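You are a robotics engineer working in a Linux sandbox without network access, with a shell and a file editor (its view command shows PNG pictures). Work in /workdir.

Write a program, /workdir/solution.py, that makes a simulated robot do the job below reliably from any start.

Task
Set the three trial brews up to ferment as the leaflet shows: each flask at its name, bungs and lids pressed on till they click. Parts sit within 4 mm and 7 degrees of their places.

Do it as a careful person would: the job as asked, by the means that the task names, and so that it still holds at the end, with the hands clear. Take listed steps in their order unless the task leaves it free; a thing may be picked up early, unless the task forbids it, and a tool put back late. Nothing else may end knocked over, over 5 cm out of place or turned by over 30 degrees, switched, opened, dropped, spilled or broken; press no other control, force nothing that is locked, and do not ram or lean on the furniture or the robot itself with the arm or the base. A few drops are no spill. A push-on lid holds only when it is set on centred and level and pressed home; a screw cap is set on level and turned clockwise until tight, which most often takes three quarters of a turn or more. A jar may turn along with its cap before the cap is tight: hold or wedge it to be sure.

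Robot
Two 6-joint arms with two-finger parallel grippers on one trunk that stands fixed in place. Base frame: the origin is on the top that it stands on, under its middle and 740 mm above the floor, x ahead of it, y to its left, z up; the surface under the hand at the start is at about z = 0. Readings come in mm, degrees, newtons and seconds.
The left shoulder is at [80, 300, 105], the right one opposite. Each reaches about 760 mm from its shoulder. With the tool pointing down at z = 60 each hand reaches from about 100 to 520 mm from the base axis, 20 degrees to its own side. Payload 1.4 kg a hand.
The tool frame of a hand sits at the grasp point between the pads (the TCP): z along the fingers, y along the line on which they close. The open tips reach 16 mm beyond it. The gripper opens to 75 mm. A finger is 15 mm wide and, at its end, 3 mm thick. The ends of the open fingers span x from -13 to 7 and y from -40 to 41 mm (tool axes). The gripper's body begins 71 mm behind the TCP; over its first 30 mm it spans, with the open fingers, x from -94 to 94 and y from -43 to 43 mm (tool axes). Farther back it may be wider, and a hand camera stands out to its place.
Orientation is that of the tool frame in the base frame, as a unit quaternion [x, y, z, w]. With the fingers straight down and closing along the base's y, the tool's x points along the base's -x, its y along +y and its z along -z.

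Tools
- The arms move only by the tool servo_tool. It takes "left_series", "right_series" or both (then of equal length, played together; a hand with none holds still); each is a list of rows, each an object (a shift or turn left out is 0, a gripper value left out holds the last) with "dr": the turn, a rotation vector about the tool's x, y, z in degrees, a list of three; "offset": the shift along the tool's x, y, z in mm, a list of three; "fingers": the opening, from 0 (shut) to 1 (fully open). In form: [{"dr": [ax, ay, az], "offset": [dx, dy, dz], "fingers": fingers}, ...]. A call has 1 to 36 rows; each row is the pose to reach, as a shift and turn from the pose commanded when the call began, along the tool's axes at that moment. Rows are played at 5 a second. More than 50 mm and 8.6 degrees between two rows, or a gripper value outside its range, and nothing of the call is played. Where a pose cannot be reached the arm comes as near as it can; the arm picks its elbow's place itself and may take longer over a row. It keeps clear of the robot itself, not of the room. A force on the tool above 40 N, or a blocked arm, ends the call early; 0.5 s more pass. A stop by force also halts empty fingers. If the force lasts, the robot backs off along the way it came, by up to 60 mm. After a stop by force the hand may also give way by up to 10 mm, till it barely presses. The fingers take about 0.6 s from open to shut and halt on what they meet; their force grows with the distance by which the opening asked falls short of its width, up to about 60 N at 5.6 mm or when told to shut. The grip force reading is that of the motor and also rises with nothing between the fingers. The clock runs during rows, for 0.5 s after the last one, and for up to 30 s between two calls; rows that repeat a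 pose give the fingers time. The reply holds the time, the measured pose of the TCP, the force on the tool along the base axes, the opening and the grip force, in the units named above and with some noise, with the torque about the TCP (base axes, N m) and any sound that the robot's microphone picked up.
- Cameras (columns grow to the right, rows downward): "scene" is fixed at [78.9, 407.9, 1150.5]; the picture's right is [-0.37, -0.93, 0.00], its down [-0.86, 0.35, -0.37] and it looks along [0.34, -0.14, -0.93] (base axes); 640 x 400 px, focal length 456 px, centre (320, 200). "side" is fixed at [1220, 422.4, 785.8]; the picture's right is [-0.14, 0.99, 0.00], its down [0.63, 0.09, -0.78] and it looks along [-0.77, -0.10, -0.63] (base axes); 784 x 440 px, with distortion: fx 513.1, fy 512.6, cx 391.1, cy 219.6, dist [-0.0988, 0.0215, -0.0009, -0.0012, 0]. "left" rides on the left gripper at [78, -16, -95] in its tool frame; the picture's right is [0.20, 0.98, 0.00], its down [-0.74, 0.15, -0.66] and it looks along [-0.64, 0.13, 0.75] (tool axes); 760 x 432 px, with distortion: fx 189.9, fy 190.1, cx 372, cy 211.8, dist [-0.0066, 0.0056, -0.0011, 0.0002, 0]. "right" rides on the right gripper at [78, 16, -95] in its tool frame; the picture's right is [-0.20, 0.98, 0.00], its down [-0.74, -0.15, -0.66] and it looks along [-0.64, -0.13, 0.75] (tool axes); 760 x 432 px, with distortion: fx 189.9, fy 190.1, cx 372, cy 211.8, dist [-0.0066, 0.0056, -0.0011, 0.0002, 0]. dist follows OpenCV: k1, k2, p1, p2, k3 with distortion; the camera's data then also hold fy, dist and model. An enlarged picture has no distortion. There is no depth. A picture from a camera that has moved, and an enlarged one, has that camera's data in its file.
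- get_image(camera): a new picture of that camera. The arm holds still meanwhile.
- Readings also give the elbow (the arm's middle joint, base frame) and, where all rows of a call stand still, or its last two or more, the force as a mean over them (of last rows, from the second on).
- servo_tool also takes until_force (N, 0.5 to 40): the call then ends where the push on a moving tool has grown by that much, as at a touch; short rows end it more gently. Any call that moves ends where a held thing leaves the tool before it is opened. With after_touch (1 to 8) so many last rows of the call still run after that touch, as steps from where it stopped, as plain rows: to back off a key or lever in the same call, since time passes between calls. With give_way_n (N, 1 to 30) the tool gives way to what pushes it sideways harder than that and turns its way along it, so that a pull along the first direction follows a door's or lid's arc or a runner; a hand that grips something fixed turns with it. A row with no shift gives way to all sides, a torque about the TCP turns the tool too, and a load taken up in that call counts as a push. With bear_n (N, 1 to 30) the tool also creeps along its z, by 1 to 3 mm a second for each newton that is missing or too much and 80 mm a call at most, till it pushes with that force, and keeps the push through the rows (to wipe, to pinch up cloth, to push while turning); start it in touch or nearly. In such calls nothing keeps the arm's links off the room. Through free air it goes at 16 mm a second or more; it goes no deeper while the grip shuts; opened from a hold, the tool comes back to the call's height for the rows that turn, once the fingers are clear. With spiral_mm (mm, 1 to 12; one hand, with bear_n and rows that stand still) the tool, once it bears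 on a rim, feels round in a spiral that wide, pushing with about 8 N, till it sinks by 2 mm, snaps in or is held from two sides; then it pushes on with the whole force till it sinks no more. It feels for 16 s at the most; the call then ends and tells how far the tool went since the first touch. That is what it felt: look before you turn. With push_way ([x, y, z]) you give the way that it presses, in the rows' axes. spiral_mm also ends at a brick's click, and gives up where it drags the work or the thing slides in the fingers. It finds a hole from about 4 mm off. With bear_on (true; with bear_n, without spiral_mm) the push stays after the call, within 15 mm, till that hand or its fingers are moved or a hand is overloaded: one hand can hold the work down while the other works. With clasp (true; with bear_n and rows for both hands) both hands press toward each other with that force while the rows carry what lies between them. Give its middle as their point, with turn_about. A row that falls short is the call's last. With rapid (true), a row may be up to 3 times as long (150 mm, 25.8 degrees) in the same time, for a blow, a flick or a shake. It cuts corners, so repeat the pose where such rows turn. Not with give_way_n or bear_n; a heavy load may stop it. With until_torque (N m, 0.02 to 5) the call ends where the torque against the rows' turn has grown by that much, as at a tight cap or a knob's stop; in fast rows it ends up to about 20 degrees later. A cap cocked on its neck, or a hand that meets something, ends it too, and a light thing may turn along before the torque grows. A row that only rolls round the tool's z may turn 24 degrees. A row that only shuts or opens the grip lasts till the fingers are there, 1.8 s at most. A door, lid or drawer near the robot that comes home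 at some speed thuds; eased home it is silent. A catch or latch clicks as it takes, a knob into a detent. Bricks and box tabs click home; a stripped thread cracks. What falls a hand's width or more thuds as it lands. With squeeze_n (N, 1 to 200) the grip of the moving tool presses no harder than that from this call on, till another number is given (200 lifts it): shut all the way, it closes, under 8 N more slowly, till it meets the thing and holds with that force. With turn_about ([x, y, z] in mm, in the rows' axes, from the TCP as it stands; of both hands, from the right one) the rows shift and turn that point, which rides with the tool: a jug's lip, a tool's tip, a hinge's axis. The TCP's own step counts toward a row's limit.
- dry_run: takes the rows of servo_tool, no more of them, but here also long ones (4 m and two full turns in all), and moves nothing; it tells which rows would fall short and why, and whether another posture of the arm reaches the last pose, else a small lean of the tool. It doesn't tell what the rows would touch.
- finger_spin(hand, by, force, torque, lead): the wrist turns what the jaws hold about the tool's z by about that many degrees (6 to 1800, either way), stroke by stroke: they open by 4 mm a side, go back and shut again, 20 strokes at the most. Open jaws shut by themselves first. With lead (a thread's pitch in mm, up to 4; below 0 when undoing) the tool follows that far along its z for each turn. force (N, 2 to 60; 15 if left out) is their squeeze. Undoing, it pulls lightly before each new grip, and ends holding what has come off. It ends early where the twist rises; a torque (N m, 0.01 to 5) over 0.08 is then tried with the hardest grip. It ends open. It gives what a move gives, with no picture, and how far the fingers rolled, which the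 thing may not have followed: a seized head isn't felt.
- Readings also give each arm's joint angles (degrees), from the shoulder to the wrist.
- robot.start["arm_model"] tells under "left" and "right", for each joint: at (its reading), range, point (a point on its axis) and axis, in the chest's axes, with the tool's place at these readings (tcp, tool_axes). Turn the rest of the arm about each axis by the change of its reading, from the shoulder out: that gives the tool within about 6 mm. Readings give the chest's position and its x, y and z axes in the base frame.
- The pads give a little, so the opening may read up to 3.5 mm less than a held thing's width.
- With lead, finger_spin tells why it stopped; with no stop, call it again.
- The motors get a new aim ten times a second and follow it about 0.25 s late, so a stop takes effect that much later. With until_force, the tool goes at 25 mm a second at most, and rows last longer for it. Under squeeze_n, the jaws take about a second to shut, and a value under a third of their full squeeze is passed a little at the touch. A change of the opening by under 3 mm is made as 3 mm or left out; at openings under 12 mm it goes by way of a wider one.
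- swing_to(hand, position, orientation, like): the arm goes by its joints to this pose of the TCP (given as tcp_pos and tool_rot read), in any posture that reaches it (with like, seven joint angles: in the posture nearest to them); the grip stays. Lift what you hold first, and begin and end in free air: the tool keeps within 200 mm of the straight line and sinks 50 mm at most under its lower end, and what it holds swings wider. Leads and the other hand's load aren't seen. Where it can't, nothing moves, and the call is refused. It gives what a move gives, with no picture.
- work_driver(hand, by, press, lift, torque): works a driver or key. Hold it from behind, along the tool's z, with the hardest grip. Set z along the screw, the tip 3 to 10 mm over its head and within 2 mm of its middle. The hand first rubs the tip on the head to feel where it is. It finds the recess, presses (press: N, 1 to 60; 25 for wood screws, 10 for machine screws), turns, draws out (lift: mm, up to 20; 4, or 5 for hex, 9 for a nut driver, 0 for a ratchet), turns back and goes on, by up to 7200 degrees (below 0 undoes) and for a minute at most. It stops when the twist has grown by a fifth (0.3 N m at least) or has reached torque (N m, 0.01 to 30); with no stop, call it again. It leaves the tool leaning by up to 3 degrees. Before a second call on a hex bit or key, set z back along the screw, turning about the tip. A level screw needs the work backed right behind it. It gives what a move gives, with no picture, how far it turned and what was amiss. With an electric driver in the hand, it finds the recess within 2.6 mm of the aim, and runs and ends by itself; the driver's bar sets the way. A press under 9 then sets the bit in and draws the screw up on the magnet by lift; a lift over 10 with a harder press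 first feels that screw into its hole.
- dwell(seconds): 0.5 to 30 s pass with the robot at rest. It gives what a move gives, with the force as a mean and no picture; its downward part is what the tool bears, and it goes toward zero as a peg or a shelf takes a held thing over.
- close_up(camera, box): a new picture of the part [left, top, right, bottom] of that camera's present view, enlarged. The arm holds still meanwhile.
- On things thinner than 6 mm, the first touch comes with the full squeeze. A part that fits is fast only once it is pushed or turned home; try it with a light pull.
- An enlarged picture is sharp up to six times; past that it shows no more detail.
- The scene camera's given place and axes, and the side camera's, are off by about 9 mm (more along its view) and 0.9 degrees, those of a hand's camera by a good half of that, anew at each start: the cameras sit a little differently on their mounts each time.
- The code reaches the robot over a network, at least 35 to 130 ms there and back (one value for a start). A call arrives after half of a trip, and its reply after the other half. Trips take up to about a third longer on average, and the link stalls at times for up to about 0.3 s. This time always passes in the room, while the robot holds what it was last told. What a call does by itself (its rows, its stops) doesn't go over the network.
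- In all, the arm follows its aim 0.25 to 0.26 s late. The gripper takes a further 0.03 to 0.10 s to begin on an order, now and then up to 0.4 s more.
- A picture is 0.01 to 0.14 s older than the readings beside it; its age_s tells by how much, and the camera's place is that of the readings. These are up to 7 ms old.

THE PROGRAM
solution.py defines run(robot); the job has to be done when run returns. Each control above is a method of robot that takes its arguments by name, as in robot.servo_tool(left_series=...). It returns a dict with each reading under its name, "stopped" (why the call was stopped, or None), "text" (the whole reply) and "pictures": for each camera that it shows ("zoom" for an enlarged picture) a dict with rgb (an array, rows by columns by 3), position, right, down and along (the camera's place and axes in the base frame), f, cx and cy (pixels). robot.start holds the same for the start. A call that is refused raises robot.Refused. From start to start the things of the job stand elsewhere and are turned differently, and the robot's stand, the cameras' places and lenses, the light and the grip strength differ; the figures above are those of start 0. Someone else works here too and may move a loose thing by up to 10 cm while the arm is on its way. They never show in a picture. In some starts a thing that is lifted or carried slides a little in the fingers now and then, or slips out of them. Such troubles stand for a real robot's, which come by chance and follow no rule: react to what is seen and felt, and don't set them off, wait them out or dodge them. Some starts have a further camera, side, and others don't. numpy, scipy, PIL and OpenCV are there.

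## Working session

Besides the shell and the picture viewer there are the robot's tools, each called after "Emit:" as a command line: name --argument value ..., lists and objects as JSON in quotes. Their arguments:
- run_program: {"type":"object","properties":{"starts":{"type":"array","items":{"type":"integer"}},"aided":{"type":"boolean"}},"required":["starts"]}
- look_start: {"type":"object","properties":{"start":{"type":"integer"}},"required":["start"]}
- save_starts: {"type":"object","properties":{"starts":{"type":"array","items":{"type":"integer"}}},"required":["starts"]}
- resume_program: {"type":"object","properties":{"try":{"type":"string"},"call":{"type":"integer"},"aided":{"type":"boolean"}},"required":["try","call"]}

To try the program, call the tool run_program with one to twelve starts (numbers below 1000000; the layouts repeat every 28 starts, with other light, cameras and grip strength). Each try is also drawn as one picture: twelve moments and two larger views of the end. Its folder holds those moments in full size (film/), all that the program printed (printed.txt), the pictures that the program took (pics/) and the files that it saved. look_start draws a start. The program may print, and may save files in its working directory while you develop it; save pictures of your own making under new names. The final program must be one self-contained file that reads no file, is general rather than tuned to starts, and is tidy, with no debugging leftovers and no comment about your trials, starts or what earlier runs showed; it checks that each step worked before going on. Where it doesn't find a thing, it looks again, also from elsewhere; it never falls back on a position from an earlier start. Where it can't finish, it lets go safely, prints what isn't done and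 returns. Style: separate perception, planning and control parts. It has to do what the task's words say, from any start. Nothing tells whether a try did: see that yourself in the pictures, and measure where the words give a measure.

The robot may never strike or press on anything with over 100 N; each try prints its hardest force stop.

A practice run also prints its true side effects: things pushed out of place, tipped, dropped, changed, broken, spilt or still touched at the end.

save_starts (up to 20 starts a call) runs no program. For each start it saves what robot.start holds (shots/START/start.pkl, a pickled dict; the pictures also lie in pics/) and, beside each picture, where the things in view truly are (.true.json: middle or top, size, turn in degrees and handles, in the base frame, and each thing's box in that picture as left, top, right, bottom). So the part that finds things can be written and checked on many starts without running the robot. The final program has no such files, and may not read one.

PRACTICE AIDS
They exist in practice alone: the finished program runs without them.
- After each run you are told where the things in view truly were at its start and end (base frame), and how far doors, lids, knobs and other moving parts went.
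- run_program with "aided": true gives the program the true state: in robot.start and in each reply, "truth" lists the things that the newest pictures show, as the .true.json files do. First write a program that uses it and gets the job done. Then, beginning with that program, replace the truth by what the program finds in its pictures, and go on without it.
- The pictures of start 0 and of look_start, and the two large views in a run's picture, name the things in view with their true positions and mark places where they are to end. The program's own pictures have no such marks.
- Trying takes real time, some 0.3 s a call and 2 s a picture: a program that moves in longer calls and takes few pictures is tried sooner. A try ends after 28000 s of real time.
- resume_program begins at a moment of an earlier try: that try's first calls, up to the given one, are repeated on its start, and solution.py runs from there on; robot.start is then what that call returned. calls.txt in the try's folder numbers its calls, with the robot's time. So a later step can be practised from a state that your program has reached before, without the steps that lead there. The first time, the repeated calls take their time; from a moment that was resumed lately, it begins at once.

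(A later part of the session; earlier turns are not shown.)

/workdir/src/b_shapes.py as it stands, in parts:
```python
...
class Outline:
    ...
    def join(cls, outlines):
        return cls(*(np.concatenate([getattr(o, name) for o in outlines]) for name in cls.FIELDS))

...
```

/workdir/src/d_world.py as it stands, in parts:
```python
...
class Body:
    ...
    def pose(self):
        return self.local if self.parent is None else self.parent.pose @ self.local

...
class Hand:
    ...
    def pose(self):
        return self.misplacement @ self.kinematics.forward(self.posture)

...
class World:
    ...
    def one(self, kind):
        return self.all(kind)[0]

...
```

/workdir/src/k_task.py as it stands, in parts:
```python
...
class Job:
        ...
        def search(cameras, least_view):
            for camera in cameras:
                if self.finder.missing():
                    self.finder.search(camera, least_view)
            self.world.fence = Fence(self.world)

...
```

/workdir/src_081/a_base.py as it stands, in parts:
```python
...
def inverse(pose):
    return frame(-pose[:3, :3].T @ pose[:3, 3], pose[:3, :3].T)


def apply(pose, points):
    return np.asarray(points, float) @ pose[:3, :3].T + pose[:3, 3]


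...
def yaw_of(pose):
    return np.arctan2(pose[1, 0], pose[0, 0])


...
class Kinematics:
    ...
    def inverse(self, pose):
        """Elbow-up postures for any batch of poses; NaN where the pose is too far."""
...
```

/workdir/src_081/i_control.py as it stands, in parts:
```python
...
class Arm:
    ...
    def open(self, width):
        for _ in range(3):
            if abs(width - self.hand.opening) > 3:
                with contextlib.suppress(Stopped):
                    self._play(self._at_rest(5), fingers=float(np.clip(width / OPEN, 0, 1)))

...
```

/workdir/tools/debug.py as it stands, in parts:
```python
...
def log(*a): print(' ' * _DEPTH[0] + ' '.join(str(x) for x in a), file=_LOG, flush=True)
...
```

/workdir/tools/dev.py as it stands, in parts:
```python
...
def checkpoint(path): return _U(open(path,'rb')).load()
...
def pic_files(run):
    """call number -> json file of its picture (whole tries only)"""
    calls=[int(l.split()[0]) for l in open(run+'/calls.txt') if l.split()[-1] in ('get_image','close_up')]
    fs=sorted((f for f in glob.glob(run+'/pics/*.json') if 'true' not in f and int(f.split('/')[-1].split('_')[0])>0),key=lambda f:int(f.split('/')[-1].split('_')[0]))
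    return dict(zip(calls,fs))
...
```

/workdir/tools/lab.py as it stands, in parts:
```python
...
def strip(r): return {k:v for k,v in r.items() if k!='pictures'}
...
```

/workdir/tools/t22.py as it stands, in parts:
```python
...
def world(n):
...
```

```bash
cd /workdir; cat tools/judge.py; python3 tools/judge.py <<'E'
200 422 278 -139|533 369|453 300|374 231|307 172|343 204 140|533 369 454 298|533 369 453 300
201 396 206 -130|490 313|425 234|359 154|300 82|332 121 142|492 313 427 233|491 313 425 234
202 388 223 -129|485 334|416 250|350 169|293 99|323 136 140|484 334 415 251|484 333 415 251
203 423 269 -139|536 357|457 290|377 223|308 163|345 195 141|536 358 459 291|536 357 457 290
204 423 247 -144|544 326|457 266|371 205|299 152|337 181 140|545 327 460 266|544 326 458 266
205 451 250 -146|573 327|487 269|400 208|325 159|365 185 140|574 327 488 268|573 327 487 269
206 447 267 -141|564 353|481 289|401 223|329 164|367 195 142|565 353 481 290|564 353 482 290
207 275 284 -89|278 428|279 322|280 220|283 127|281 177 142|279 429 279 322|278 428 279 322
208 428 236 -136|535 334|459 259|382 186|319 123|352 157 140|536 332 458 258|535 334 458 259
209 430 235 -129|523 345|457 263|394 183|336 111|366 150 142|525 344 458 262|523 345 457 262
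210 431 266 -135|536 364|462 290|387 216|324 152|358 186 140|537 364 464 291|537 364 462 290
211 417 231 -133|518 332|447 257|378 181|315 112|349 149 142|519 332 447 257|519 332 448 257
E
for s in 201 205; do echo == $s; cut -c1-130 runs/084_start$s/log.txt | grep -v "round\| miss \| bear " | grep -B14 -A8 FAIL | head -75; done
```

```text
# lines: start  stand x y yaw | cider | plum | ginger | jar | tube x y z yaw | floats | lids
import sys, numpy as np
exec(open('/workdir/tools/dev.py').read())
for l in sys.stdin:
    if not l.strip(): continue
    p=[np.array(x.split(),float) for x in l.split('|')]; S=inverse(upright((*p[0][1:3],0),p[0][3]*DEG)); out=[]
    rel=lambda v,x:(apply(S,np.array([*v[:2],0.]))[:2]-(x,6))
    for n,v in zip(('cider','plum','ginger','water'),p[1:5]): out.append(f'{n[:2]} {np.hypot(*rel(v,WELLS[n][0])):.1f}')
    out.append(f'tube {np.linalg.norm([*rel(p[5],108.7),p[5][2]-142]):.1f}')
    for name,vs in (('float',p[6]),('lid',p[7])):
        out.append(name+' '+' '.join(f"{min(np.hypot(*rel(v,WELLS[n][0])) for n in ('cider','plum')):.1f}" for v in vs.reshape(-1,2)))
    print(int(p[0][0]),' '.join(out))
200 ci 2.4 pl 3.1 gi 2.9 wa 2.0 tube 2.9 float 2.4 2.7 lid 2.4 3.1
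201 ci 3.8 pl 1.8 gi 1.7 wa 1.7 tube 2.5 float 1.8 0.7 lid 2.8 1.8
202 ci 2.4 pl 1.9 gi 1.8 wa 2.1 tube 2.7 float 2.1 2.9 lid 1.1 2.9
203 ci 2.6 pl 0.7 gi 1.5 wa 2.0 tube 2.1 float 1.6 1.9 lid 2.6 0.7
204 ci 1.4 pl 1.9 gi 3.1 wa 2.3 tube 3.7 float 1.2 1.2 lid 1.4 1.0
205 ci 1.8 pl 1.7 gi 0.8 wa 1.1 tube 2.3 float 1.1 0.8 lid 1.8 1.7
206 ci 0.8 pl 1.7 gi 1.7 wa 1.5 tube 1.3 float 1.6 2.6 lid 0.8 2.5
207 ci 1.2 pl 2.5 gi 2.3 wa 2.2 tube 2.5 float 0.5 2.5 lid 1.2 2.5
208 ci 2.2 pl 2.0 gi 3.5 wa 2.0 tube 2.9 float 0.6 3.3 lid 2.2 3.0
209 ci 3.1 pl 2.9 gi 2.3 wa 1.1 tube 3.3 float 0.9 1.9 lid 3.1 2.9
210 ci 1.8 pl 1.5 gi 2.3 wa 1.6 tube 2.3 float 0.8 1.1 lid 0.8 1.5
211 ci 2.5 pl 1.9 gi 1.9 wa 1.7 tube 2.4 float 1.6 1.9 lid 1.6 1.1
== 201
   [344] left ginger 57/58, bung 85/85 off [-0.1 -0.3 -0.1] tilt [0.6 0.4] w 34.2
  [344 t350] _let_go L on ginger h-75/p35
 [346 t354] confirm L bung on ginger
  [348] left ginger 52/53, bung 89/88 at [ -0.1  -0.6 139.4] tilt 0.5
== checkpoint 348 placed 5 real 746 wait 697
[348 t357] place bung:pl bung:ci
 chose ('bung', 'plum') 1.04 [254.3 -28.1]
 [348 t357] park R 1.22
 [348 t357] take L bung h-22/p35 on plum
  strayed left [('bung', array([255., -29.]))]
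  [354] left bung NO 4/6 at [254.6 -29.    0.1] tilt 0.0
  again scene bung False [254.6 -29. ]
  [356] left bung NO 5/7 at [254.6 -29.    0.1] tilt 0.0
  [357] side bung NO 1/1 at [254.6 -29.    0.1] tilt 0.0
  FAIL take the bung isn't where it was
[357 t364] recover the bung isn't where it was
 [357 t364] find bung
  again scene bung False [254.6 -29. ]
  again right bung False [254.6 -29. ]
  [360] left bung NO 3/5 at [254.6 -29.    0.1] tilt 0.0
  again left bung False [254.6 -29. ]
  [362] side bung NO 1/1 at [254.6 -29.    0.1] tilt 0.0
  again side bung False [254.6 -29. ]
--
   [478] left plum 67/67, bung 78/78 off [-0.4 -0.5 13.5] tilt [ 0.6 -0.4] w 36.4
   [479] press 12.6 [420.4 224.8 192.4] F [-0.9, -0.5, 13.2]
   [480] left plum 67/67, bung 80/80 off [-0.4  0.1 11.6] tilt [ 0.9 -0.2] w 36.4
  [483] left plum 74/74, bung 80/80 off [ 0.5 -1.5 36. ] tilt [0.5 0.2] w 36.4
  [485] left plum 71/71, bung 80/80 off [-5.2 -1.2 28.5] tilt [0.9 0.1] w 36.4
  [487] left plum 69/69, bung 81/81 off [-3.4  0.1 23.1] tilt [ 0.5 -0. ] w 36.4
  [487 t515] _lower L on plum h-10/p34
   [489] left plum 66/66, bung 79/79 off [-4.2 -0.1 16.6] tilt [-0.  -0.1] w 36.4
   [491] press 8.4 [416.5 224.9 197.3] F [-1.4, 1.7, 5.9]
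   [492] left plum 66/66, bung 79/79 off [-4.1  0.  16.3] tilt [ 0.1 -0.1] w 36.4
   [493] press 11.2 [416.4 225.1 197.4] F [-0.3, 0.1, 9.0]
   [494] left plum 68/68, bung 80/80 off [-3.9  0.9 16.3] tilt [ 0.1 -0.1] w 36.4
   [495] press 12.6 [416.4 224.9 197.1] F [-0.6, 0.3, 10.3]
   [496] left plum 65/65, bung 79/79 off [-3.8 -0.7 16.3] tilt [ 0.3 -0.3] w 36.4
  FAIL put the bung catches on the way in
 [498 t528] recover the bung catches on the way in
 [498 t528] put L on plum
  leaving 0.99 h-10/p34
  [501] left bung 83/83 off [ 0.   0.4 36.7] tilt [0.8 0.3] w 36.4
  [504] side plum 72/72, bung 80/80 off [-0.2 -0.6 35.8] tilt [0.7 0.3] w 36.4
  [505] left plum 73/73, bung 77/77 off [-0.1 -0.6 35.8] tilt [0.7 0.3] w 36.4
  [507] left plum 72/72, bung 80/80 off [-1.9  0.1 28.1] tilt [0.9 0. ] w 36.4
  [509] left plum 72/72, bung 79/79 off [-1.2 -0.2 23.7] tilt [0.4 0.1] w 36.4
== 205
   [508] left cider 60/61, bung 86/86 off [-1.6 -0.5  0.9] tilt [ 1.2 -0.1] w 36.4
  [508 t499] _fasten L on cider 
   [509] press 11.2 [566.1 313.4 181.7] F [-3.8, -0.6, 5.6]
   [510] left cider 63/64, bung 85/83 off [-1.  -0.6  0.6] tilt [ 0.1 -0.1] w 36.4
   [513] left cider 67/67, bung 84/84 off [-0.2  0.9  1.1] tilt [-0.  0.] w 36.4
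   [516] press 11.2 [567.1 311.6 181.5] F [-3.6, -0.5, 6.3]
   [517] left cider 68/69, bung 81/81 off [-0.8  0.8  0.4] tilt [0.2 0. ] w 36.4
   [520] left cider 62/62, bung 82/81 off [-0.4  0.6  0.7] tilt [ 0.2 -0.3] w 36.4
   [522] left cider 63/63, bung 89/89 off [-1.   0.2  0.5] tilt [ 0.6 -0.1] w 36.4
   [525] press 11.2 [566.7 317.1 182.1] F [1.2, 1.3, 10.1]
   [526] left cider 62/62, bung 90/90 off [-1.4  0.5  0.9] tilt [0. 0.] w 36.4
  [526 t530] _let_go L on cider h-22/p40
 [528 t533] confirm L bung on cider
  [530] left cider 59/59, bung 93/93 at [  0.1  -1.  139.2] tilt 0.2
  FAIL confirm the bung doesn't sit as it should
[530 t536] recover the bung doesn't sit as it should
[530 t536] place bung:ci
 chose ('bung', 'cider') 1.11 [571.3 314.2]
 [530 t536] park R 1.22
 [530 t536] take L bung h3/p45 on cider
  [535] left bung 94/94 at [ -0.1  -0.8 139.1] tilt 0.2
  [538] left bung 95/95 at [ -0.   -0.9 139.1] tilt 0.2
  [540] left bung 95/95 at [  0.   -1.  139.2] tilt 0.2
```

View /workdir/runs/084_start205/film.png

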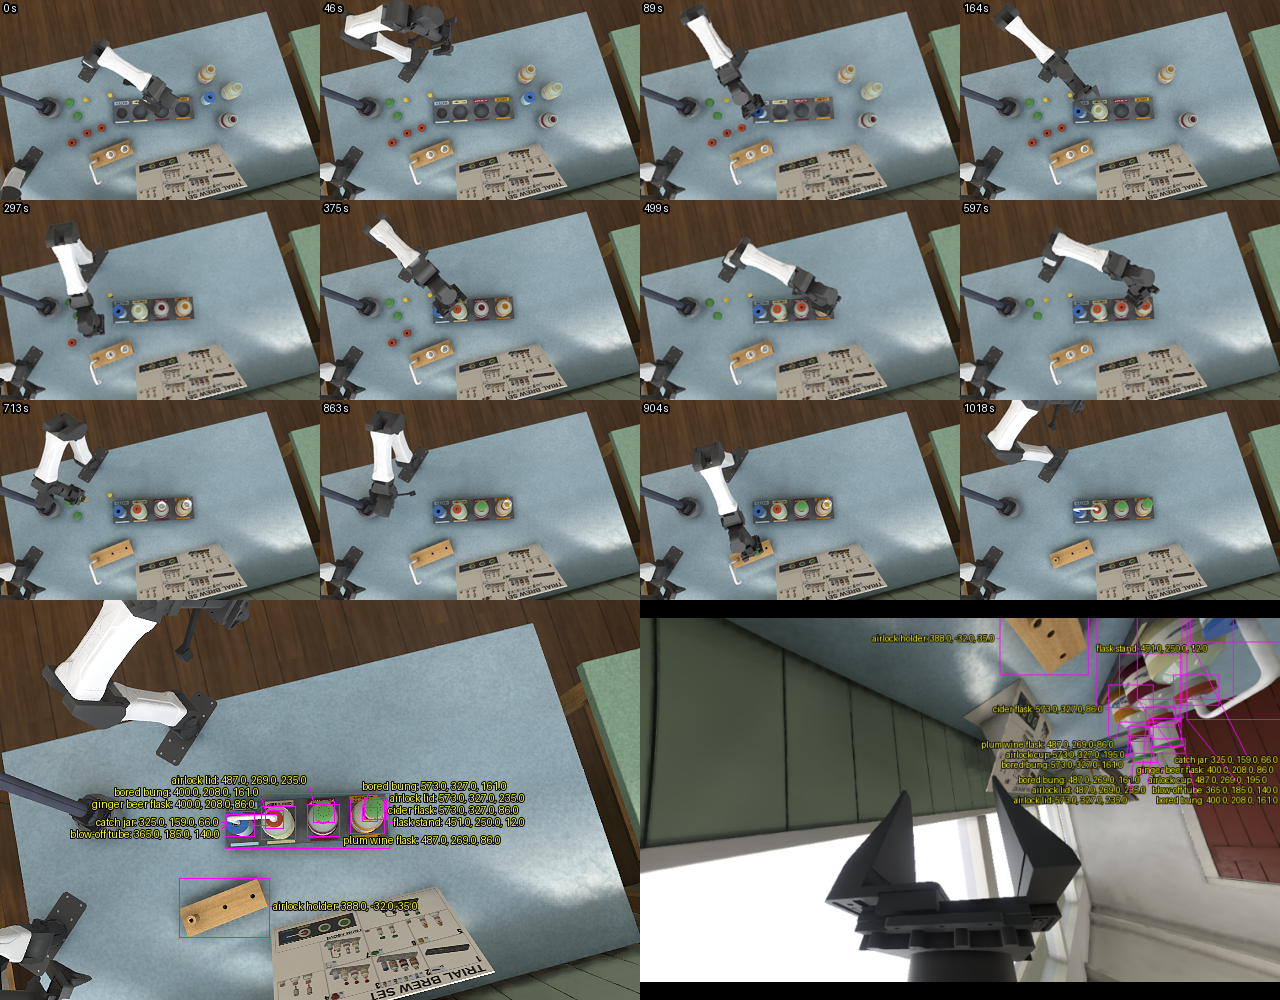

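```bash
cd /workdir; cut -c1-130 runs/084_start201/log.txt | grep -v "round\| miss \| bear " | awk '/\[40[0-9]/,/\[480\]/' | head -90;  cut -c1-130 runs/084_start201/log.txt | grep -v "round\| miss \| bear " | awk '/\[509\]/,/checkpoint/' | head -50
```

```text
   [400] press 8.4 [420.5 224.1 194.6] F [-1.7, 1.1, 6.1]
   [401] left plum 69/69, bung 79/79 off [-0.   0.2 13.5] tilt [-0.2 -0.1] w 36.5
   [402] press 11.2 [419.8 224.1 194.7] F [-0.7, 1.9, 9.4]
   [403] left plum 68/68, bung 77/77 off [-0.2  0.  13.7] tilt [ 0.  -0.3] w 36.5
   [404] press 12.6 [419.8 224.8 192.7] F [-1.9, -0.9, 11.8]
   [405] left plum 67/67, bung 77/76 off [-0.3  0.1 12. ] tilt [0.3 0. ] w 36.5
  [408] left plum 73/73, bung 80/80 off [-0.4 -1.1 35. ] tilt [0.3 0.1] w 36.5
  [410] left plum 72/72, bung 79/79 off [-0.7 -0.4 27.4] tilt [0.7 0. ] w 36.5
  [412] left plum 72/72, bung 79/79 off [-0.5 -0.7 24.8] tilt [ 0.3 -0.1] w 36.5
  [414] left plum 72/72, bung 81/81 off [ 0.6  0.4 22.1] tilt [ 0.3 -0.2] w 36.5
  [414 t434] _lower L on plum h-10/p34
   [416] left plum 68/69, bung 72/72 off [-0.  -0.2 13.7] tilt [ 0.3 -0. ] w 36.5
   [418] press 8.4 [420.6 224.3 194.6] F [-1.7, 0.0, 7.6]
   [419] left plum 69/69, bung 77/77 off [-0.1  0.  13.5] tilt [ 0.4 -0.1] w 36.5
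   [420] press 11.2 [420.2 223.2 194.8] F [0.0, 0.8, 11.6]
   [421] left plum 67/68, bung 79/79 off [-0.3 -0.1 13.6] tilt [ 0.3 -0.5] w 36.5
   [422] press 12.6 [420.3 224.5 192.7] F [-0.4, -1.6, 12.3]
   [423] left plum 67/67, bung 77/77 off [-0.3  0.1 11.7] tilt [ 0.5 -0.1] w 36.5
  [426] left plum 75/75, bung 81/81 off [-1.  -1.7 36.3] tilt [0.3 0.3] w 36.5
  [428] left plum 71/71, bung 81/81 off [-4.1 -0.  27.3] tilt [0.6 0.1] w 36.5
  [430] left plum 70/70, bung 82/82 off [-2.9  0.8 24.9] tilt [ 0.7 -0.2] w 36.4
  [432] left plum 69/69, bung 78/78 off [-2.9 -0.7 21.7] tilt [0.4 0.1] w 36.4
  [434] left plum 70/70, bung 80/80 off [-1.5  0.6 21.9] tilt [0.4 0.1] w 36.4
  [436] left plum 71/71, bung 80/80 off [-2.9 -1.5 23.1] tilt [ 0.2 -0.1] w 36.4
  [438] left plum 69/69, bung 79/79 off [-2.9 -0.1 23.1] tilt [0.2 0.1] w 36.4
  [438 t461] _lower L on plum h-10/p34
   [440] left plum 68/68, bung 72/72 off [-0.8  0.4 14.1] tilt [-0.5  0. ] w 36.4
   [442] press 8.4 [419.8 224.6 194.9] F [-0.6, -0.2, 7.5]
   [443] left plum 69/68, bung 73/76 off [-0.5  0.  13.7] tilt [0.  0.1] w 36.4
   [444] press 11.2 [420.4 223.7 194.9] F [1.7, 1.0, 11.8]
   [445] left plum 68/68, bung 77/77 off [-0.  -0.2 13.6] tilt [0.1 0.2] w 36.4
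   [446] press 12.6 [419.4 224.8 192.6] F [-0.6, -1.2, 10.7]
   [447] left plum 67/67, bung 75/75 off [-0.6  0.1 12.1] tilt [0.3 0. ] w 36.4
  [450] left plum 74/75, bung 80/80 off [-0.3 -1.1 36.1] tilt [0.5 0.2] w 36.4
  [452] left plum 72/72, bung 80/80 off [-2.  -0.2 27.6] tilt [0.9 0.1] w 36.4
  [454] left plum 73/73, bung 80/80 off [-1.2 -0.8 24.8] tilt [0.3 0. ] w 36.4
  [456] left plum 72/71, bung 80/80 off [-0.7  0.7 22.4] tilt [ 0.2 -0.3] w 36.4
  [456 t481] _lower L on plum h-10/p34
   [458] left plum 67/68, bung 74/74 off [-0.4 -0.2 13.8] tilt [0.2 0. ] w 36.4
   [460] press 8.4 [420.5 225.2 194.8] F [-1.2, -0.1, 7.0]
   [461] left plum 68/68, bung 75/75 off [-0.3  0.2 13.6] tilt [-0.   0.2] w 36.4
   [462] press 11.2 [419.8 223.7 194.6] F [-0.4, 1.6, 9.3]
   [463] left plum 68/68, bung 78/78 off [-0.4 -0.1 13.6] tilt [ 0.1 -0.2] w 36.4
   [464] press 12.6 [419.5 225.1 192.2] F [-1.9, -0.7, 9.4]
   [465] left plum 67/67, bung 78/78 off [-0.6  0.1 11.7] tilt [0.5 0.4] w 36.4
  [468] left plum 72/72, bung 80/80 off [-0.5 -1.1 35. ] tilt [0.9 0.4] w 36.4
  [470] left plum 72/72, bung 80/80 off [ 1.8 -0.5 27.8] tilt [ 0.9 -0. ] w 36.4
  [470 t497] _lower L on plum h-10/p34
   [472] left plum 70/70, bung 81/81 off [ 0.6 -0.8 20.1] tilt [0.8 0.2] w 36.4
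   [474] left plum 68/67, bung 74/79 off [-0.1 -0.3 13.7] tilt [0.6 0.1] w 36.4
   [475] press 8.4 [420.3 224.1 194.6] F [-0.8, 1.3, 8.0]
   [476] left plum 68/68, bung 78/78 off [-0.3 -0.2 13.6] tilt [0.4 0.1] w 36.4
   [477] press 11.2 [420.2 223.  194.7] F [-1.4, 0.9, 10.7]
   [478] left plum 67/67, bung 78/78 off [-0.4 -0.5 13.5] tilt [ 0.6 -0.4] w 36.4
   [479] press 12.6 [420.4 224.8 192.4] F [-0.9, -0.5, 13.2]
   [480] left plum 67/67, bung 80/80 off [-0.4  0.1 11.6] tilt [ 0.9 -0.2] w 36.4
  [509] left plum 72/72, bung 79/79 off [-1.2 -0.2 23.7] tilt [0.4 0.1] w 36.4
  [509 t536] _lower L on plum h-10/p34
   [511] left plum 68/68, bung 72/72 off [ 0.  -0.2 13.6] tilt [-0.1  0.1] w 36.4
   [513] press 8.4 [420.4 223.4 194.7] F [1.6, 0.3, 8.4]
   [514] left plum 68/67, bung 71/71 off [-0.1 -0.3 13.6] tilt [0.1 0. ] w 36.4
   [515] press 11.2 [420.4 224.3 194.6] F [-1.0, 0.2, 9.2]
   [516] left plum 70/70, bung 78/78 off [ 0.  -0.6 13.6] tilt [0.2 0.3] w 36.4
   [517] press 12.6 [420.1 224.6 192.8] F [0.8, -1.3, 12.4]
   [518] left plum 67/67, bung 76/76 off [-0.4  0.  11.8] tilt [ 0.6 -0.2] w 36.4
  [521] left plum 74/74, bung 78/78 off [ 0.7 -1.2 36.3] tilt [0.8 0.2] w 36.4
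  [523] left plum 73/73, bung 81/81 off [ 0.3  1.  27.6] tilt [ 0.8 -0. ] w 36.4
  [525] left plum 72/72, bung 80/80 off [ 0.  -0.3 24.1] tilt [0.5 0.3] w 36.4
  [525 t554] _lower L on plum h-10/p34
   [527] left plum 70/70, bung 80/80 off [-0.1 -0.4 18. ] tilt [0.5 0.3] w 36.4
   [529] left plum 68/68, bung 76/76 off [ 0.4 -0.3 14. ] tilt [0.3 0.2] w 36.4
   [531] press 8.4 [420.8 224.6 194.8] F [-2.1, 0.2, 6.9]
   [532] left plum 67/67, bung 77/77 off [-0.2 -0.2 13.5] tilt [0.3 0.1] w 36.4
   [533] press 11.2 [420.4 222.9 194.6] F [-1.0, 1.0, 11.7]
   [534] left plum 69/69, bung 75/76 off [-0.1 -0.9 13.6] tilt [0.5 0.2] w 36.4
   [535] press 12.6 [420.5 225.  192.3] F [-0.3, -0.8, 11.1]
   [536] left plum 66/66, bung 79/79 off [-0.3  0.1 11.5] tilt [ 0.9 -0. ] w 36.4
  [539] left plum 73/73, bung 78/78 off [ 0.3 -0.7 35.3] tilt [0.5 0.3] w 36.4
  [541] left plum 72/72, bung 80/80 off [-2.8 -0.5 27.1] tilt [0.8 0.2] w 36.4
  [543] left plum 69/69, bung 79/79 off [-3.2 -0.  24.3] tilt [0.6 0.1] w 36.4
  [545] left plum 69/69, bung 80/80 off [-3.1  0.6 22.6] tilt [0.6 0.1] w 36.4
  [545 t576] _lower L on plum h-10/p34
   [547] left plum 68/68, bung 73/73 off [ 0.3 -0.1 13.7] tilt [-0.4  0. ] w 36.4
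   [549] press 8.4 [422.2 226.4 192.5] F [-0.2, -0.2, 5.5]
   [550] left plum 67/67, bung 78/78 off [ 0.2  0.4 11.1] tilt [ 0.  -0.4] w 36.4
   [551] press 11.2 [420.7 224.7 192.1] F [-1.1, 1.8, 10.0]
   [552] left plum 69/69, bung 77/77 off [-0.   0.2 11.2] tilt [0. 0.] w 36.4
   [553] press 12.6 [420.2 225.4 187.4] F [-0.1, -1.7, 9.3]
   [554] left plum 66/66, bung 76/76 off [-0.3  0.1  6.8] tilt [0.7 0.1] w 36.4
  [554 t584] _fasten L on plum 
   [555] press 11.2 [421.  224.6 187.9] F [2.0, -0.3, 10.9]
   [556] left plum 66/65, bung 78/78 off [-0.2  0.   6.3] tilt [0.5 0.1] w 36.4
   [558] press 19.6 [419.4 223.9 185.1] F [0.4, 1.2, 13.7]
   [559] left plum 66/66, bung 79/79 off [-0.4 -0.   4.6] tilt [ 0.3 -0.2] w 36.4
   !! 560 ['heard: snap']
   [560] press 26.6 [420.3 225.2 181.3] F [-0.7, 1.0, 10.8]
   [561] left plum 62/62, bung 86/88 off [-0.4  0.1  0.5] tilt [ 0.5 -0.1] w 36.4
  [561 t594] _wring L on plum  0
  [561 t594] _let_go L on plum h-10/p34
 [563 t598] confirm L bung on plum
  [565] left plum 60/60, bung 84/84 at [ -0.4  -0.1 138.7] tilt 0.3
== checkpoint 565 placed 6 real 1277 wait 1188
```

```bash
cd /workdir; cut -c1-130 runs/084_start205/log.txt | grep -v "round\| miss \| bear " | awk '/\[49[5-9]/,/checkpoint/' | head -100
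```

```text
  [496] left cider 71/70, bung 79/79 off [-2.6 -0.7 28.7] tilt [ 0.5 -0.1] w 36.1
  [498] left cider 68/68, bung 82/82 off [-2.2 -0.4 20.7] tilt [ 0.2 -0.3] w 36.4
  [500] left cider 69/69, bung 81/81 off [-1.2  0.  24.1] tilt [-0.1 -0.2] w 36.4
  [500 t489] _lower L on cider h0/p40
   [502] left cider 67/68, bung 80/80 off [-1.1  0.6 17.8] tilt [ 0.1 -0.2] w 36.4
   [504] left cider 68/68, bung 74/75 off [-1.3  0.2 12. ] tilt [ 0.4 -0.2] w 36.4
   [507] press 8.4 [566.5 313.1 182.5] F [-0.4, -0.4, 3.0]
   [508] left cider 60/61, bung 86/86 off [-1.6 -0.5  0.9] tilt [ 1.2 -0.1] w 36.4
  [508 t499] _fasten L on cider 
   [509] press 11.2 [566.1 313.4 181.7] F [-3.8, -0.6, 5.6]
   [510] left cider 63/64, bung 85/83 off [-1.  -0.6  0.6] tilt [ 0.1 -0.1] w 36.4
   [513] left cider 67/67, bung 84/84 off [-0.2  0.9  1.1] tilt [-0.  0.] w 36.4
   [516] press 11.2 [567.1 311.6 181.5] F [-3.6, -0.5, 6.3]
   [517] left cider 68/69, bung 81/81 off [-0.8  0.8  0.4] tilt [0.2 0. ] w 36.4
   [520] left cider 62/62, bung 82/81 off [-0.4  0.6  0.7] tilt [ 0.2 -0.3] w 36.4
   [522] left cider 63/63, bung 89/89 off [-1.   0.2  0.5] tilt [ 0.6 -0.1] w 36.4
   [525] press 11.2 [566.7 317.1 182.1] F [1.2, 1.3, 10.1]
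   [526] left cider 62/62, bung 90/90 off [-1.4  0.5  0.9] tilt [0. 0.] w 36.4
  [526 t530] _let_go L on cider h-22/p40
 [528 t533] confirm L bung on cider
  [530] left cider 59/59, bung 93/93 at [  0.1  -1.  139.2] tilt 0.2
  FAIL confirm the bung doesn't sit as it should
[530 t536] recover the bung doesn't sit as it should
[530 t536] place bung:ci
 chose ('bung', 'cider') 1.11 [571.3 314.2]
 [530 t536] park R 1.22
 [530 t536] take L bung h3/p45 on cider
  [535] left bung 94/94 at [ -0.1  -0.8 139.1] tilt 0.2
  [538] left bung 95/95 at [ -0.   -0.9 139.1] tilt 0.2
  [540] left bung 95/95 at [  0.   -1.  139.2] tilt 0.2
  [542] left bung 94/94 at [  0.1  -1.  139.2] tilt 0.2
  [543] shut 34.4 41.1
  [544] left bung 89/89 at [23.   0.3 27.1] tilt 0.1 w 34.4
 [544 t552] put L on cider
  leaving 0.94 h2/p45
  [544 t552] _fasten L on cider 
   [547] press 11.2 [568.4 314.6 183. ] F [-2.5, -0.9, 4.0]
   [548] left cider 65/65, bung 86/86 off [-1.2  1.1  0.4] tilt [ 0.  -0.1] w 34.4
   !! 550 ['heard: snap']
   [551] left cider 62/62, bung 84/85 off [-0.9 -0.1  1. ] tilt [0.3 0. ] w 34.2
  [551 t564] _wring L on cider  -1
   [553] left cider 65/65, bung 83/83 off [-0.3 -0.2  0.9] tilt [-0.  -0.3] w 34.2
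   [556] press 25.2 [569.4 314.1 182.9] F [0.1, 0.9, 7.3]
   [557] left cider 64/65, bung 83/83 off [-0.4 -0.1  0.5] tilt [ 0.2 -0.1] w 34.2
   [558] press 25.2 [568.4 313.6 183. ] F [-2.7, -1.4, 5.5]
   [559] left cider 66/65, bung 85/85 off [-0.7 -0.1  0.5] tilt [0.2 0. ] w 34.2
   [560] press 25.2 [568.4 313.7 182.8] F [-1.7, -0.9, 4.7]
   [561] left cider 68/69, bung 86/86 off [-0.9 -0.4  0.5] tilt [0.6 0.1] w 34.2
   [562] press 25.2 [568.9 313.6 182.7] F [-1.9, -2.1, 6.5]
   [563] left cider 62/62, bung 85/84 off [-0.8 -0.4  0.4] tilt [0.6 0.5] w 34.4
  [563 t589] _let_go L on cider h-20/p45
 [565 t592] confirm L bung on cider
  [567] left cider 66/67, bung 93/93 at [ -0.   -0.1 139.5] tilt 0.4
== checkpoint 567 placed 7 real 1226 wait 1144
```

```bash
cd /workdir; cat > /tmp/s.py <<'E'
import glob,re
for f in sorted(glob.glob('runs/07[7-9]*/log.txt')+glob.glob('runs/08*/log.txt')):
    L=open(f).read().split('\n'); i=0
    for i,l in enumerate(L):
        m=re.search(r'_lower [LR] on (cider|plum|ginger|cup)',l)
        if not m: continue
        ind=len(l)-len(l.lstrip()); j=i+1; seq=[]; pressed=False
        while j<len(L) and len(L[j])-len(L[j].lstrip())>ind:
            if ' press ' in L[j]: pressed=True
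            k=re.search(r'(bung|lid) [\d/]+ off \[([^\]]*)\] tilt \[([^\]]*)\]',L[j])
            if k and pressed: o=[float(v) for v in k[2].split()]; seq.append(f'{k[1][0]}({o[0]:.1f},{o[1]:.1f}) {o[2]:.1f}')
            j+=1
        if seq and '_fasten' not in L[j]: print(f[5:-8],l.split()[0],' | '.join(seq))
E
python3 /tmp/s.py | cut -c1-130 | head -70
```

```text
077_start103 [341 b(-0.5,-1.2) 13.4 | b(-0.4,-0.2) 13.3 | b(-1.6,-0.3) 11.7
077_start103 [363 b(0.6,-1.3) 13.3 | b(-0.1,-0.2) 13.3 | b(-0.6,0.5) 13.4
077_start105 [388 b(-2.1,-0.5) 15.9 | b(-2.2,0.5) 15.8 | b(-2.0,-1.3) 15.9
077_start110 [442 b(-1.7,-0.4) 12.2 | b(-1.7,-0.1) 11.6 | b(-1.5,0.2) 10.4
077_start110 [517 b(0.9,1.6) 13.1 | b(0.1,1.1) 11.5 | b(-0.8,1.6) 10.9
077_start55 [389 b(0.6,0.1) 13.0 | b(-0.2,0.0) 13.1 | b(0.4,-0.1) 12.1
077_start55 [405 b(0.3,0.1) 13.0 | b(-0.3,-0.6) 13.1 | b(0.5,-0.0) 11.2
077_start99 [449 b(0.4,-1.5) 13.3 | b(-0.2,-0.1) 13.4 | b(0.8,1.2) 13.3
083_start138 [407 b(-1.8,-0.2) 12.2 | b(-1.9,-0.0) 11.8 | b(-1.8,0.1) 10.8
083_start138 [425 b(1.7,-0.1) 12.5 | b(1.8,-0.0) 12.2 | b(1.3,-0.3) 10.7
083_start138 [488 b(0.8,1.5) 13.2 | b(0.1,1.4) 11.7 | b(-0.9,1.7) 11.0
083_start140 [304 b(-1.5,-0.2) 12.9 | b(-1.6,0.1) 12.6 | b(-1.9,-0.3) 12.5
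083_start140 [320 b(-1.3,-0.6) 10.9 | b(-1.4,0.1) 11.0 | b(-1.8,-0.1) 11.1
083_start140 [337 b(-3.0,1.1) 15.8 | b(-2.8,1.8) 15.8 | b(-3.1,0.2) 15.7
083_start140 [357 b(-1.8,-0.1) 12.7 | b(-1.5,0.3) 10.8 | b(-1.9,-0.2) 10.7
083_start140 [373 b(1.9,0.5) 12.5 | b(1.4,0.8) 11.8 | b(1.0,1.9) 11.3
083_start140 [390 b(-4.4,0.1) 15.9 | b(-4.4,1.0) 15.9 | b(-4.0,-0.7) 16.0
083_start143 [410 b(-1.6,1.7) 13.4 | b(-0.9,2.7) 13.3 | b(-1.8,1.8) 12.7
083_start158 [387 b(-1.6,-0.5) 12.6 | b(-1.3,-0.6) 10.7 | b(-0.6,-1.8) 9.7
083_start171 [367 b(-1.0,-0.2) 12.7 | b(0.3,-0.0) 13.0 | b(0.8,-0.7) 13.3
083_start171 [385 b(0.5,0.3) 12.8 | b(0.4,0.1) 12.3 | b(0.3,0.1) 10.6
084_start201 [396 b(-0.0,0.2) 13.5 | b(-0.2,0.0) 13.7 | b(-0.3,0.1) 12.0
084_start201 [414 b(-0.1,0.0) 13.5 | b(-0.3,-0.1) 13.6 | b(-0.3,0.1) 11.7
084_start201 [438 b(-0.5,0.0) 13.7 | b(-0.0,-0.2) 13.6 | b(-0.6,0.1) 12.1
084_start201 [456 b(-0.3,0.2) 13.6 | b(-0.4,-0.1) 13.6 | b(-0.6,0.1) 11.7
084_start201 [470 b(-0.3,-0.2) 13.6 | b(-0.4,-0.5) 13.5 | b(-0.4,0.1) 11.6
084_start201 [487 b(-4.1,0.0) 16.3 | b(-3.9,0.9) 16.3 | b(-3.8,-0.7) 16.3
084_start201 [509 b(-0.1,-0.3) 13.6 | b(0.0,-0.6) 13.6 | b(-0.4,0.0) 11.8
084_start201 [525 b(-0.2,-0.2) 13.5 | b(-0.1,-0.9) 13.6 | b(-0.3,0.1) 11.5
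084_start202 [342 b(-2.8,0.1) 15.9 | b(-2.8,0.7) 16.0 | b(-2.8,-0.7) 16.0
084_start203 [427 b(-1.0,1.5) 12.7 | b(-0.6,1.4) 11.7 | b(-1.0,1.9) 11.4
084_start204 [472 b(-0.3,-1.2) 12.7 | b(-0.7,-0.7) 12.4 | b(-0.1,-1.4) 12.0
084_start205 [354 b(-0.8,1.2) 13.4 | b(-0.7,0.5) 11.9 | b(-1.5,-0.2) 11.4
084_start205 [370 b(1.1,-1.6) 13.3 | b(0.8,-0.2) 13.2 | b(1.2,0.8) 13.5
084_start205 [435 b(0.1,0.2) 13.2 | b(-0.1,0.7) 13.3 | b(-0.1,-0.2) 11.4
084_start206 [323 b(0.2,-1.3) 13.6 | b(0.1,-0.4) 13.5 | b(-0.8,-0.7) 13.7
084_start207 [266 b(-1.0,-2.2) 13.5 | b(-1.0,-2.3) 11.4 | b(-0.3,-2.8) 11.5
084_start207 [283 b(-1.8,-0.2) 11.2 | b(-2.2,-1.3) 11.5 | b(-0.6,-2.6) 10.7
084_start207 [304 b(-3.0,-1.9) 16.3 | b(-3.3,-0.9) 16.2 | b(-3.4,-1.7) 14.5
084_start207 [438 b(-0.1,-1.2) 13.6 | b(0.1,-0.3) 13.3 | b(-0.5,-0.8) 13.4
084_start207 [455 b(0.2,-0.2) 13.3 | b(0.2,-0.1) 11.3 | b(0.2,0.1) 10.8
084_start210 [300 b(-0.9,2.0) 12.8 | b(-0.6,2.0) 12.4 | b(-0.9,1.3) 10.0
084_start210 [374 b(-1.7,0.4) 13.3 | b(-1.1,0.4) 11.3 | b(-1.6,0.2) 11.1
084_start211 [434 b(0.7,-1.9) 11.7 | b(0.7,-2.2) 11.3 | b(1.3,-1.2) 10.8
```

```bash
cd /workdir; cat > /tmp/s.py <<'E'
exec(open('tools/dev.py').read())
import re
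for run,n in (('058_start34',73),('068_start19',189),('068_start20',77),('068_start20',212),('077_start105',184),('077_start106',194),('083_start132',161),('083_start139',63),('083_start139',204),('083_start158',90),('083_start158',109)):
    run='runs/'+run; F=pic_files(run); calls={int(l.split()[0]):l.split() for l in open(run+'/calls.txt') if l.split()[0].isdigit()}
    L=open(run+'/log.txt').read().split('\n'); i=[k for k,l in enumerate(L) if f'!! {n} ' in l][0]
    take=[l for l in L[:i] if ' take ' in l and 'FAIL' not in l][-1].split('take')[1]
    last=[l for l in L[:i] if 'miss' in l][-1].split('z')[-1]
    after=[l.strip()[:70] for l in L[i:i+12] if re.search('scene|again|left ',l) and 'left the' not in l and 'left hand' not in l][:2]
    before=[l for l in L[:i] if ' at [' in l and ' w ' not in l][-1].split('at')[-1][:24]
    print(run[5:],n,take,'z',last,before,'|',after)
job=checkpoint('runs/083_start139/ck_180.pkl'); st=job.world.one('stand'); print(apply(inverse(st.pose),np.array([716.8,91.5,0])))
job=checkpoint('runs/077_start106/ck_167.pkl'); st=job.world.one('stand'); print(st.pose[:3,3],np.degrees(yaw_of(st.pose)), job.world.one('plum').pose[:3,3])
E
python3 /tmp/s.py; grep -A8 "!! 194" runs/077_start106/log.txt | cut -c1-120; grep -B12 "!! 194" runs/077_start106/log.txt | cut -c1-120; sed -n 185,197p runs/077_start106/calls.txt
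```

```text
058_start34 73  L water h-8/p50 z  144.5  [632.8 234.   -0.3] til | ['again scene water False [532.9 146.9]']
068_start19 189  L plum h36/p85 z  141.5  [738.4 498.6  -0.2] til | ['again scene plum False [759.3 503. ]', 'again right plum True [734.3 491.6]']
068_start20 77  L water h37/p65 z  107.4  [716.6 387.   -0. ] til | ['again scene water False [727.  388.7]', 'again right water True [712.4 387.8]']
068_start20 212  L plum h3/p90 z  145.7  [805.4 340.9  -0.2] til | ['again scene plum False [825.  341.1]', 'again right plum True [805.1 336.9]']
077_start105 184  L plum h5/p70 on stand z  174.8  [721.8 386.1  -0.2] til | ['again scene plum False [686.  344.2]', 'again right plum False [686.  344.2]']
077_start106 194  L plum h12/p85 on stand z  176.5  [766.2 417.   -0.4] til | ['again scene plum False [725.6 347.9]']
083_start132 161  L plum h4/p90 on stand z  142.1  [800.9 353.1  -0.3] til | ['again scene plum False [821.2 354.7]', '[167] round scene st ho tu ci gi wa']
083_start139 63  L water h-36/p60 on stand z  106.6  [ 568.9 -115.2   -0.1]  | ['[66] scene water 75/67 at [ 567.4 -112.1    0. ] tilt 0.0', '[68] round scene st tu pl ci']
083_start139 204  L cider h-18/p70 on stand z  176.7  [711.2  78.    0.1] til | ['[206] scene cider NO -/33 at [716.8  91.5   0. ] tilt 0.0', 'again scene cider False [716.8  91.5]']
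083_start158 90  L water h-1/p60 on stand z  126.8  [713.2 293.9  -0.1] til | ['again scene water False [721.  292.1]']
083_start158 109  L water h0/p60 on stand z  125.8  [711.  294.6   0. ] til | ['again scene water False [721.4 295.7]']
[-281.36   19.29   -0.11]
[421.71 229.1    0.28] -135.8044840759644 [766.39 416.83  -0.44]
  !! 194 ['stopped (left hand): the held thing left the tool; the commanded pose is now the measured one']
  true []
  FAIL put stopped (left hand): the held thing left the tool; the commanded pose is now the measured one
[194 t187] recover stopped (left hand): the held thing left the tool; the commanded pose is now the measured one
 [195 t187] find plum
  [197] fit plum [650. 277.] (0.13, 162)
  [198] fit plum [647. 273.] (0.14, 217)
  [199] fit plum [630. 220.] (0.11, 217)
  [200] fit plum [578. 235.] (0.09, 212)
  [179] shut 37.4 55.0
  [180] left plum 49/49 at [143.4   0.9  11.1] tilt 0.2 w 37.4
  T 181 plum w 771 435 78 0
  T 182 plum w 771 434 85 1
  [184] glide miss [  0.2  -2.1 -10.3] z 163.1
  [185] left plum 49/49 at [143.4   1.   11. ] tilt 1.3 w 37.4
  [189] glide miss [-0.3 -1.1 -6.9] z 176.5
  [190] left plum 49/49 at [143.4   1.   11. ] tilt 1.2 w 37.4
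 [190 t183] put L on stand
  leaving 0.61 h-23/p85
  [191] round scene st tu ci gi wa 
  T 194 plum w 684 301 75 49
  !! 194 ['stopped (left hand): the held thing left the tool; the commanded pose is now the measured one']
185 179.6 s close_up
186 180.5 s swing_to
187 181.3 s swing_to
188 182.1 s swing_to
189 182.9 s swing_to
190 183.0 s close_up
191 183.2 s get_image
192 184.3 s swing_to
193 185.3 s swing_to
194 186.6 s swing_to
195 187.4 s swing_to
196 187.5 s get_image
197 187.8 s close_up
```

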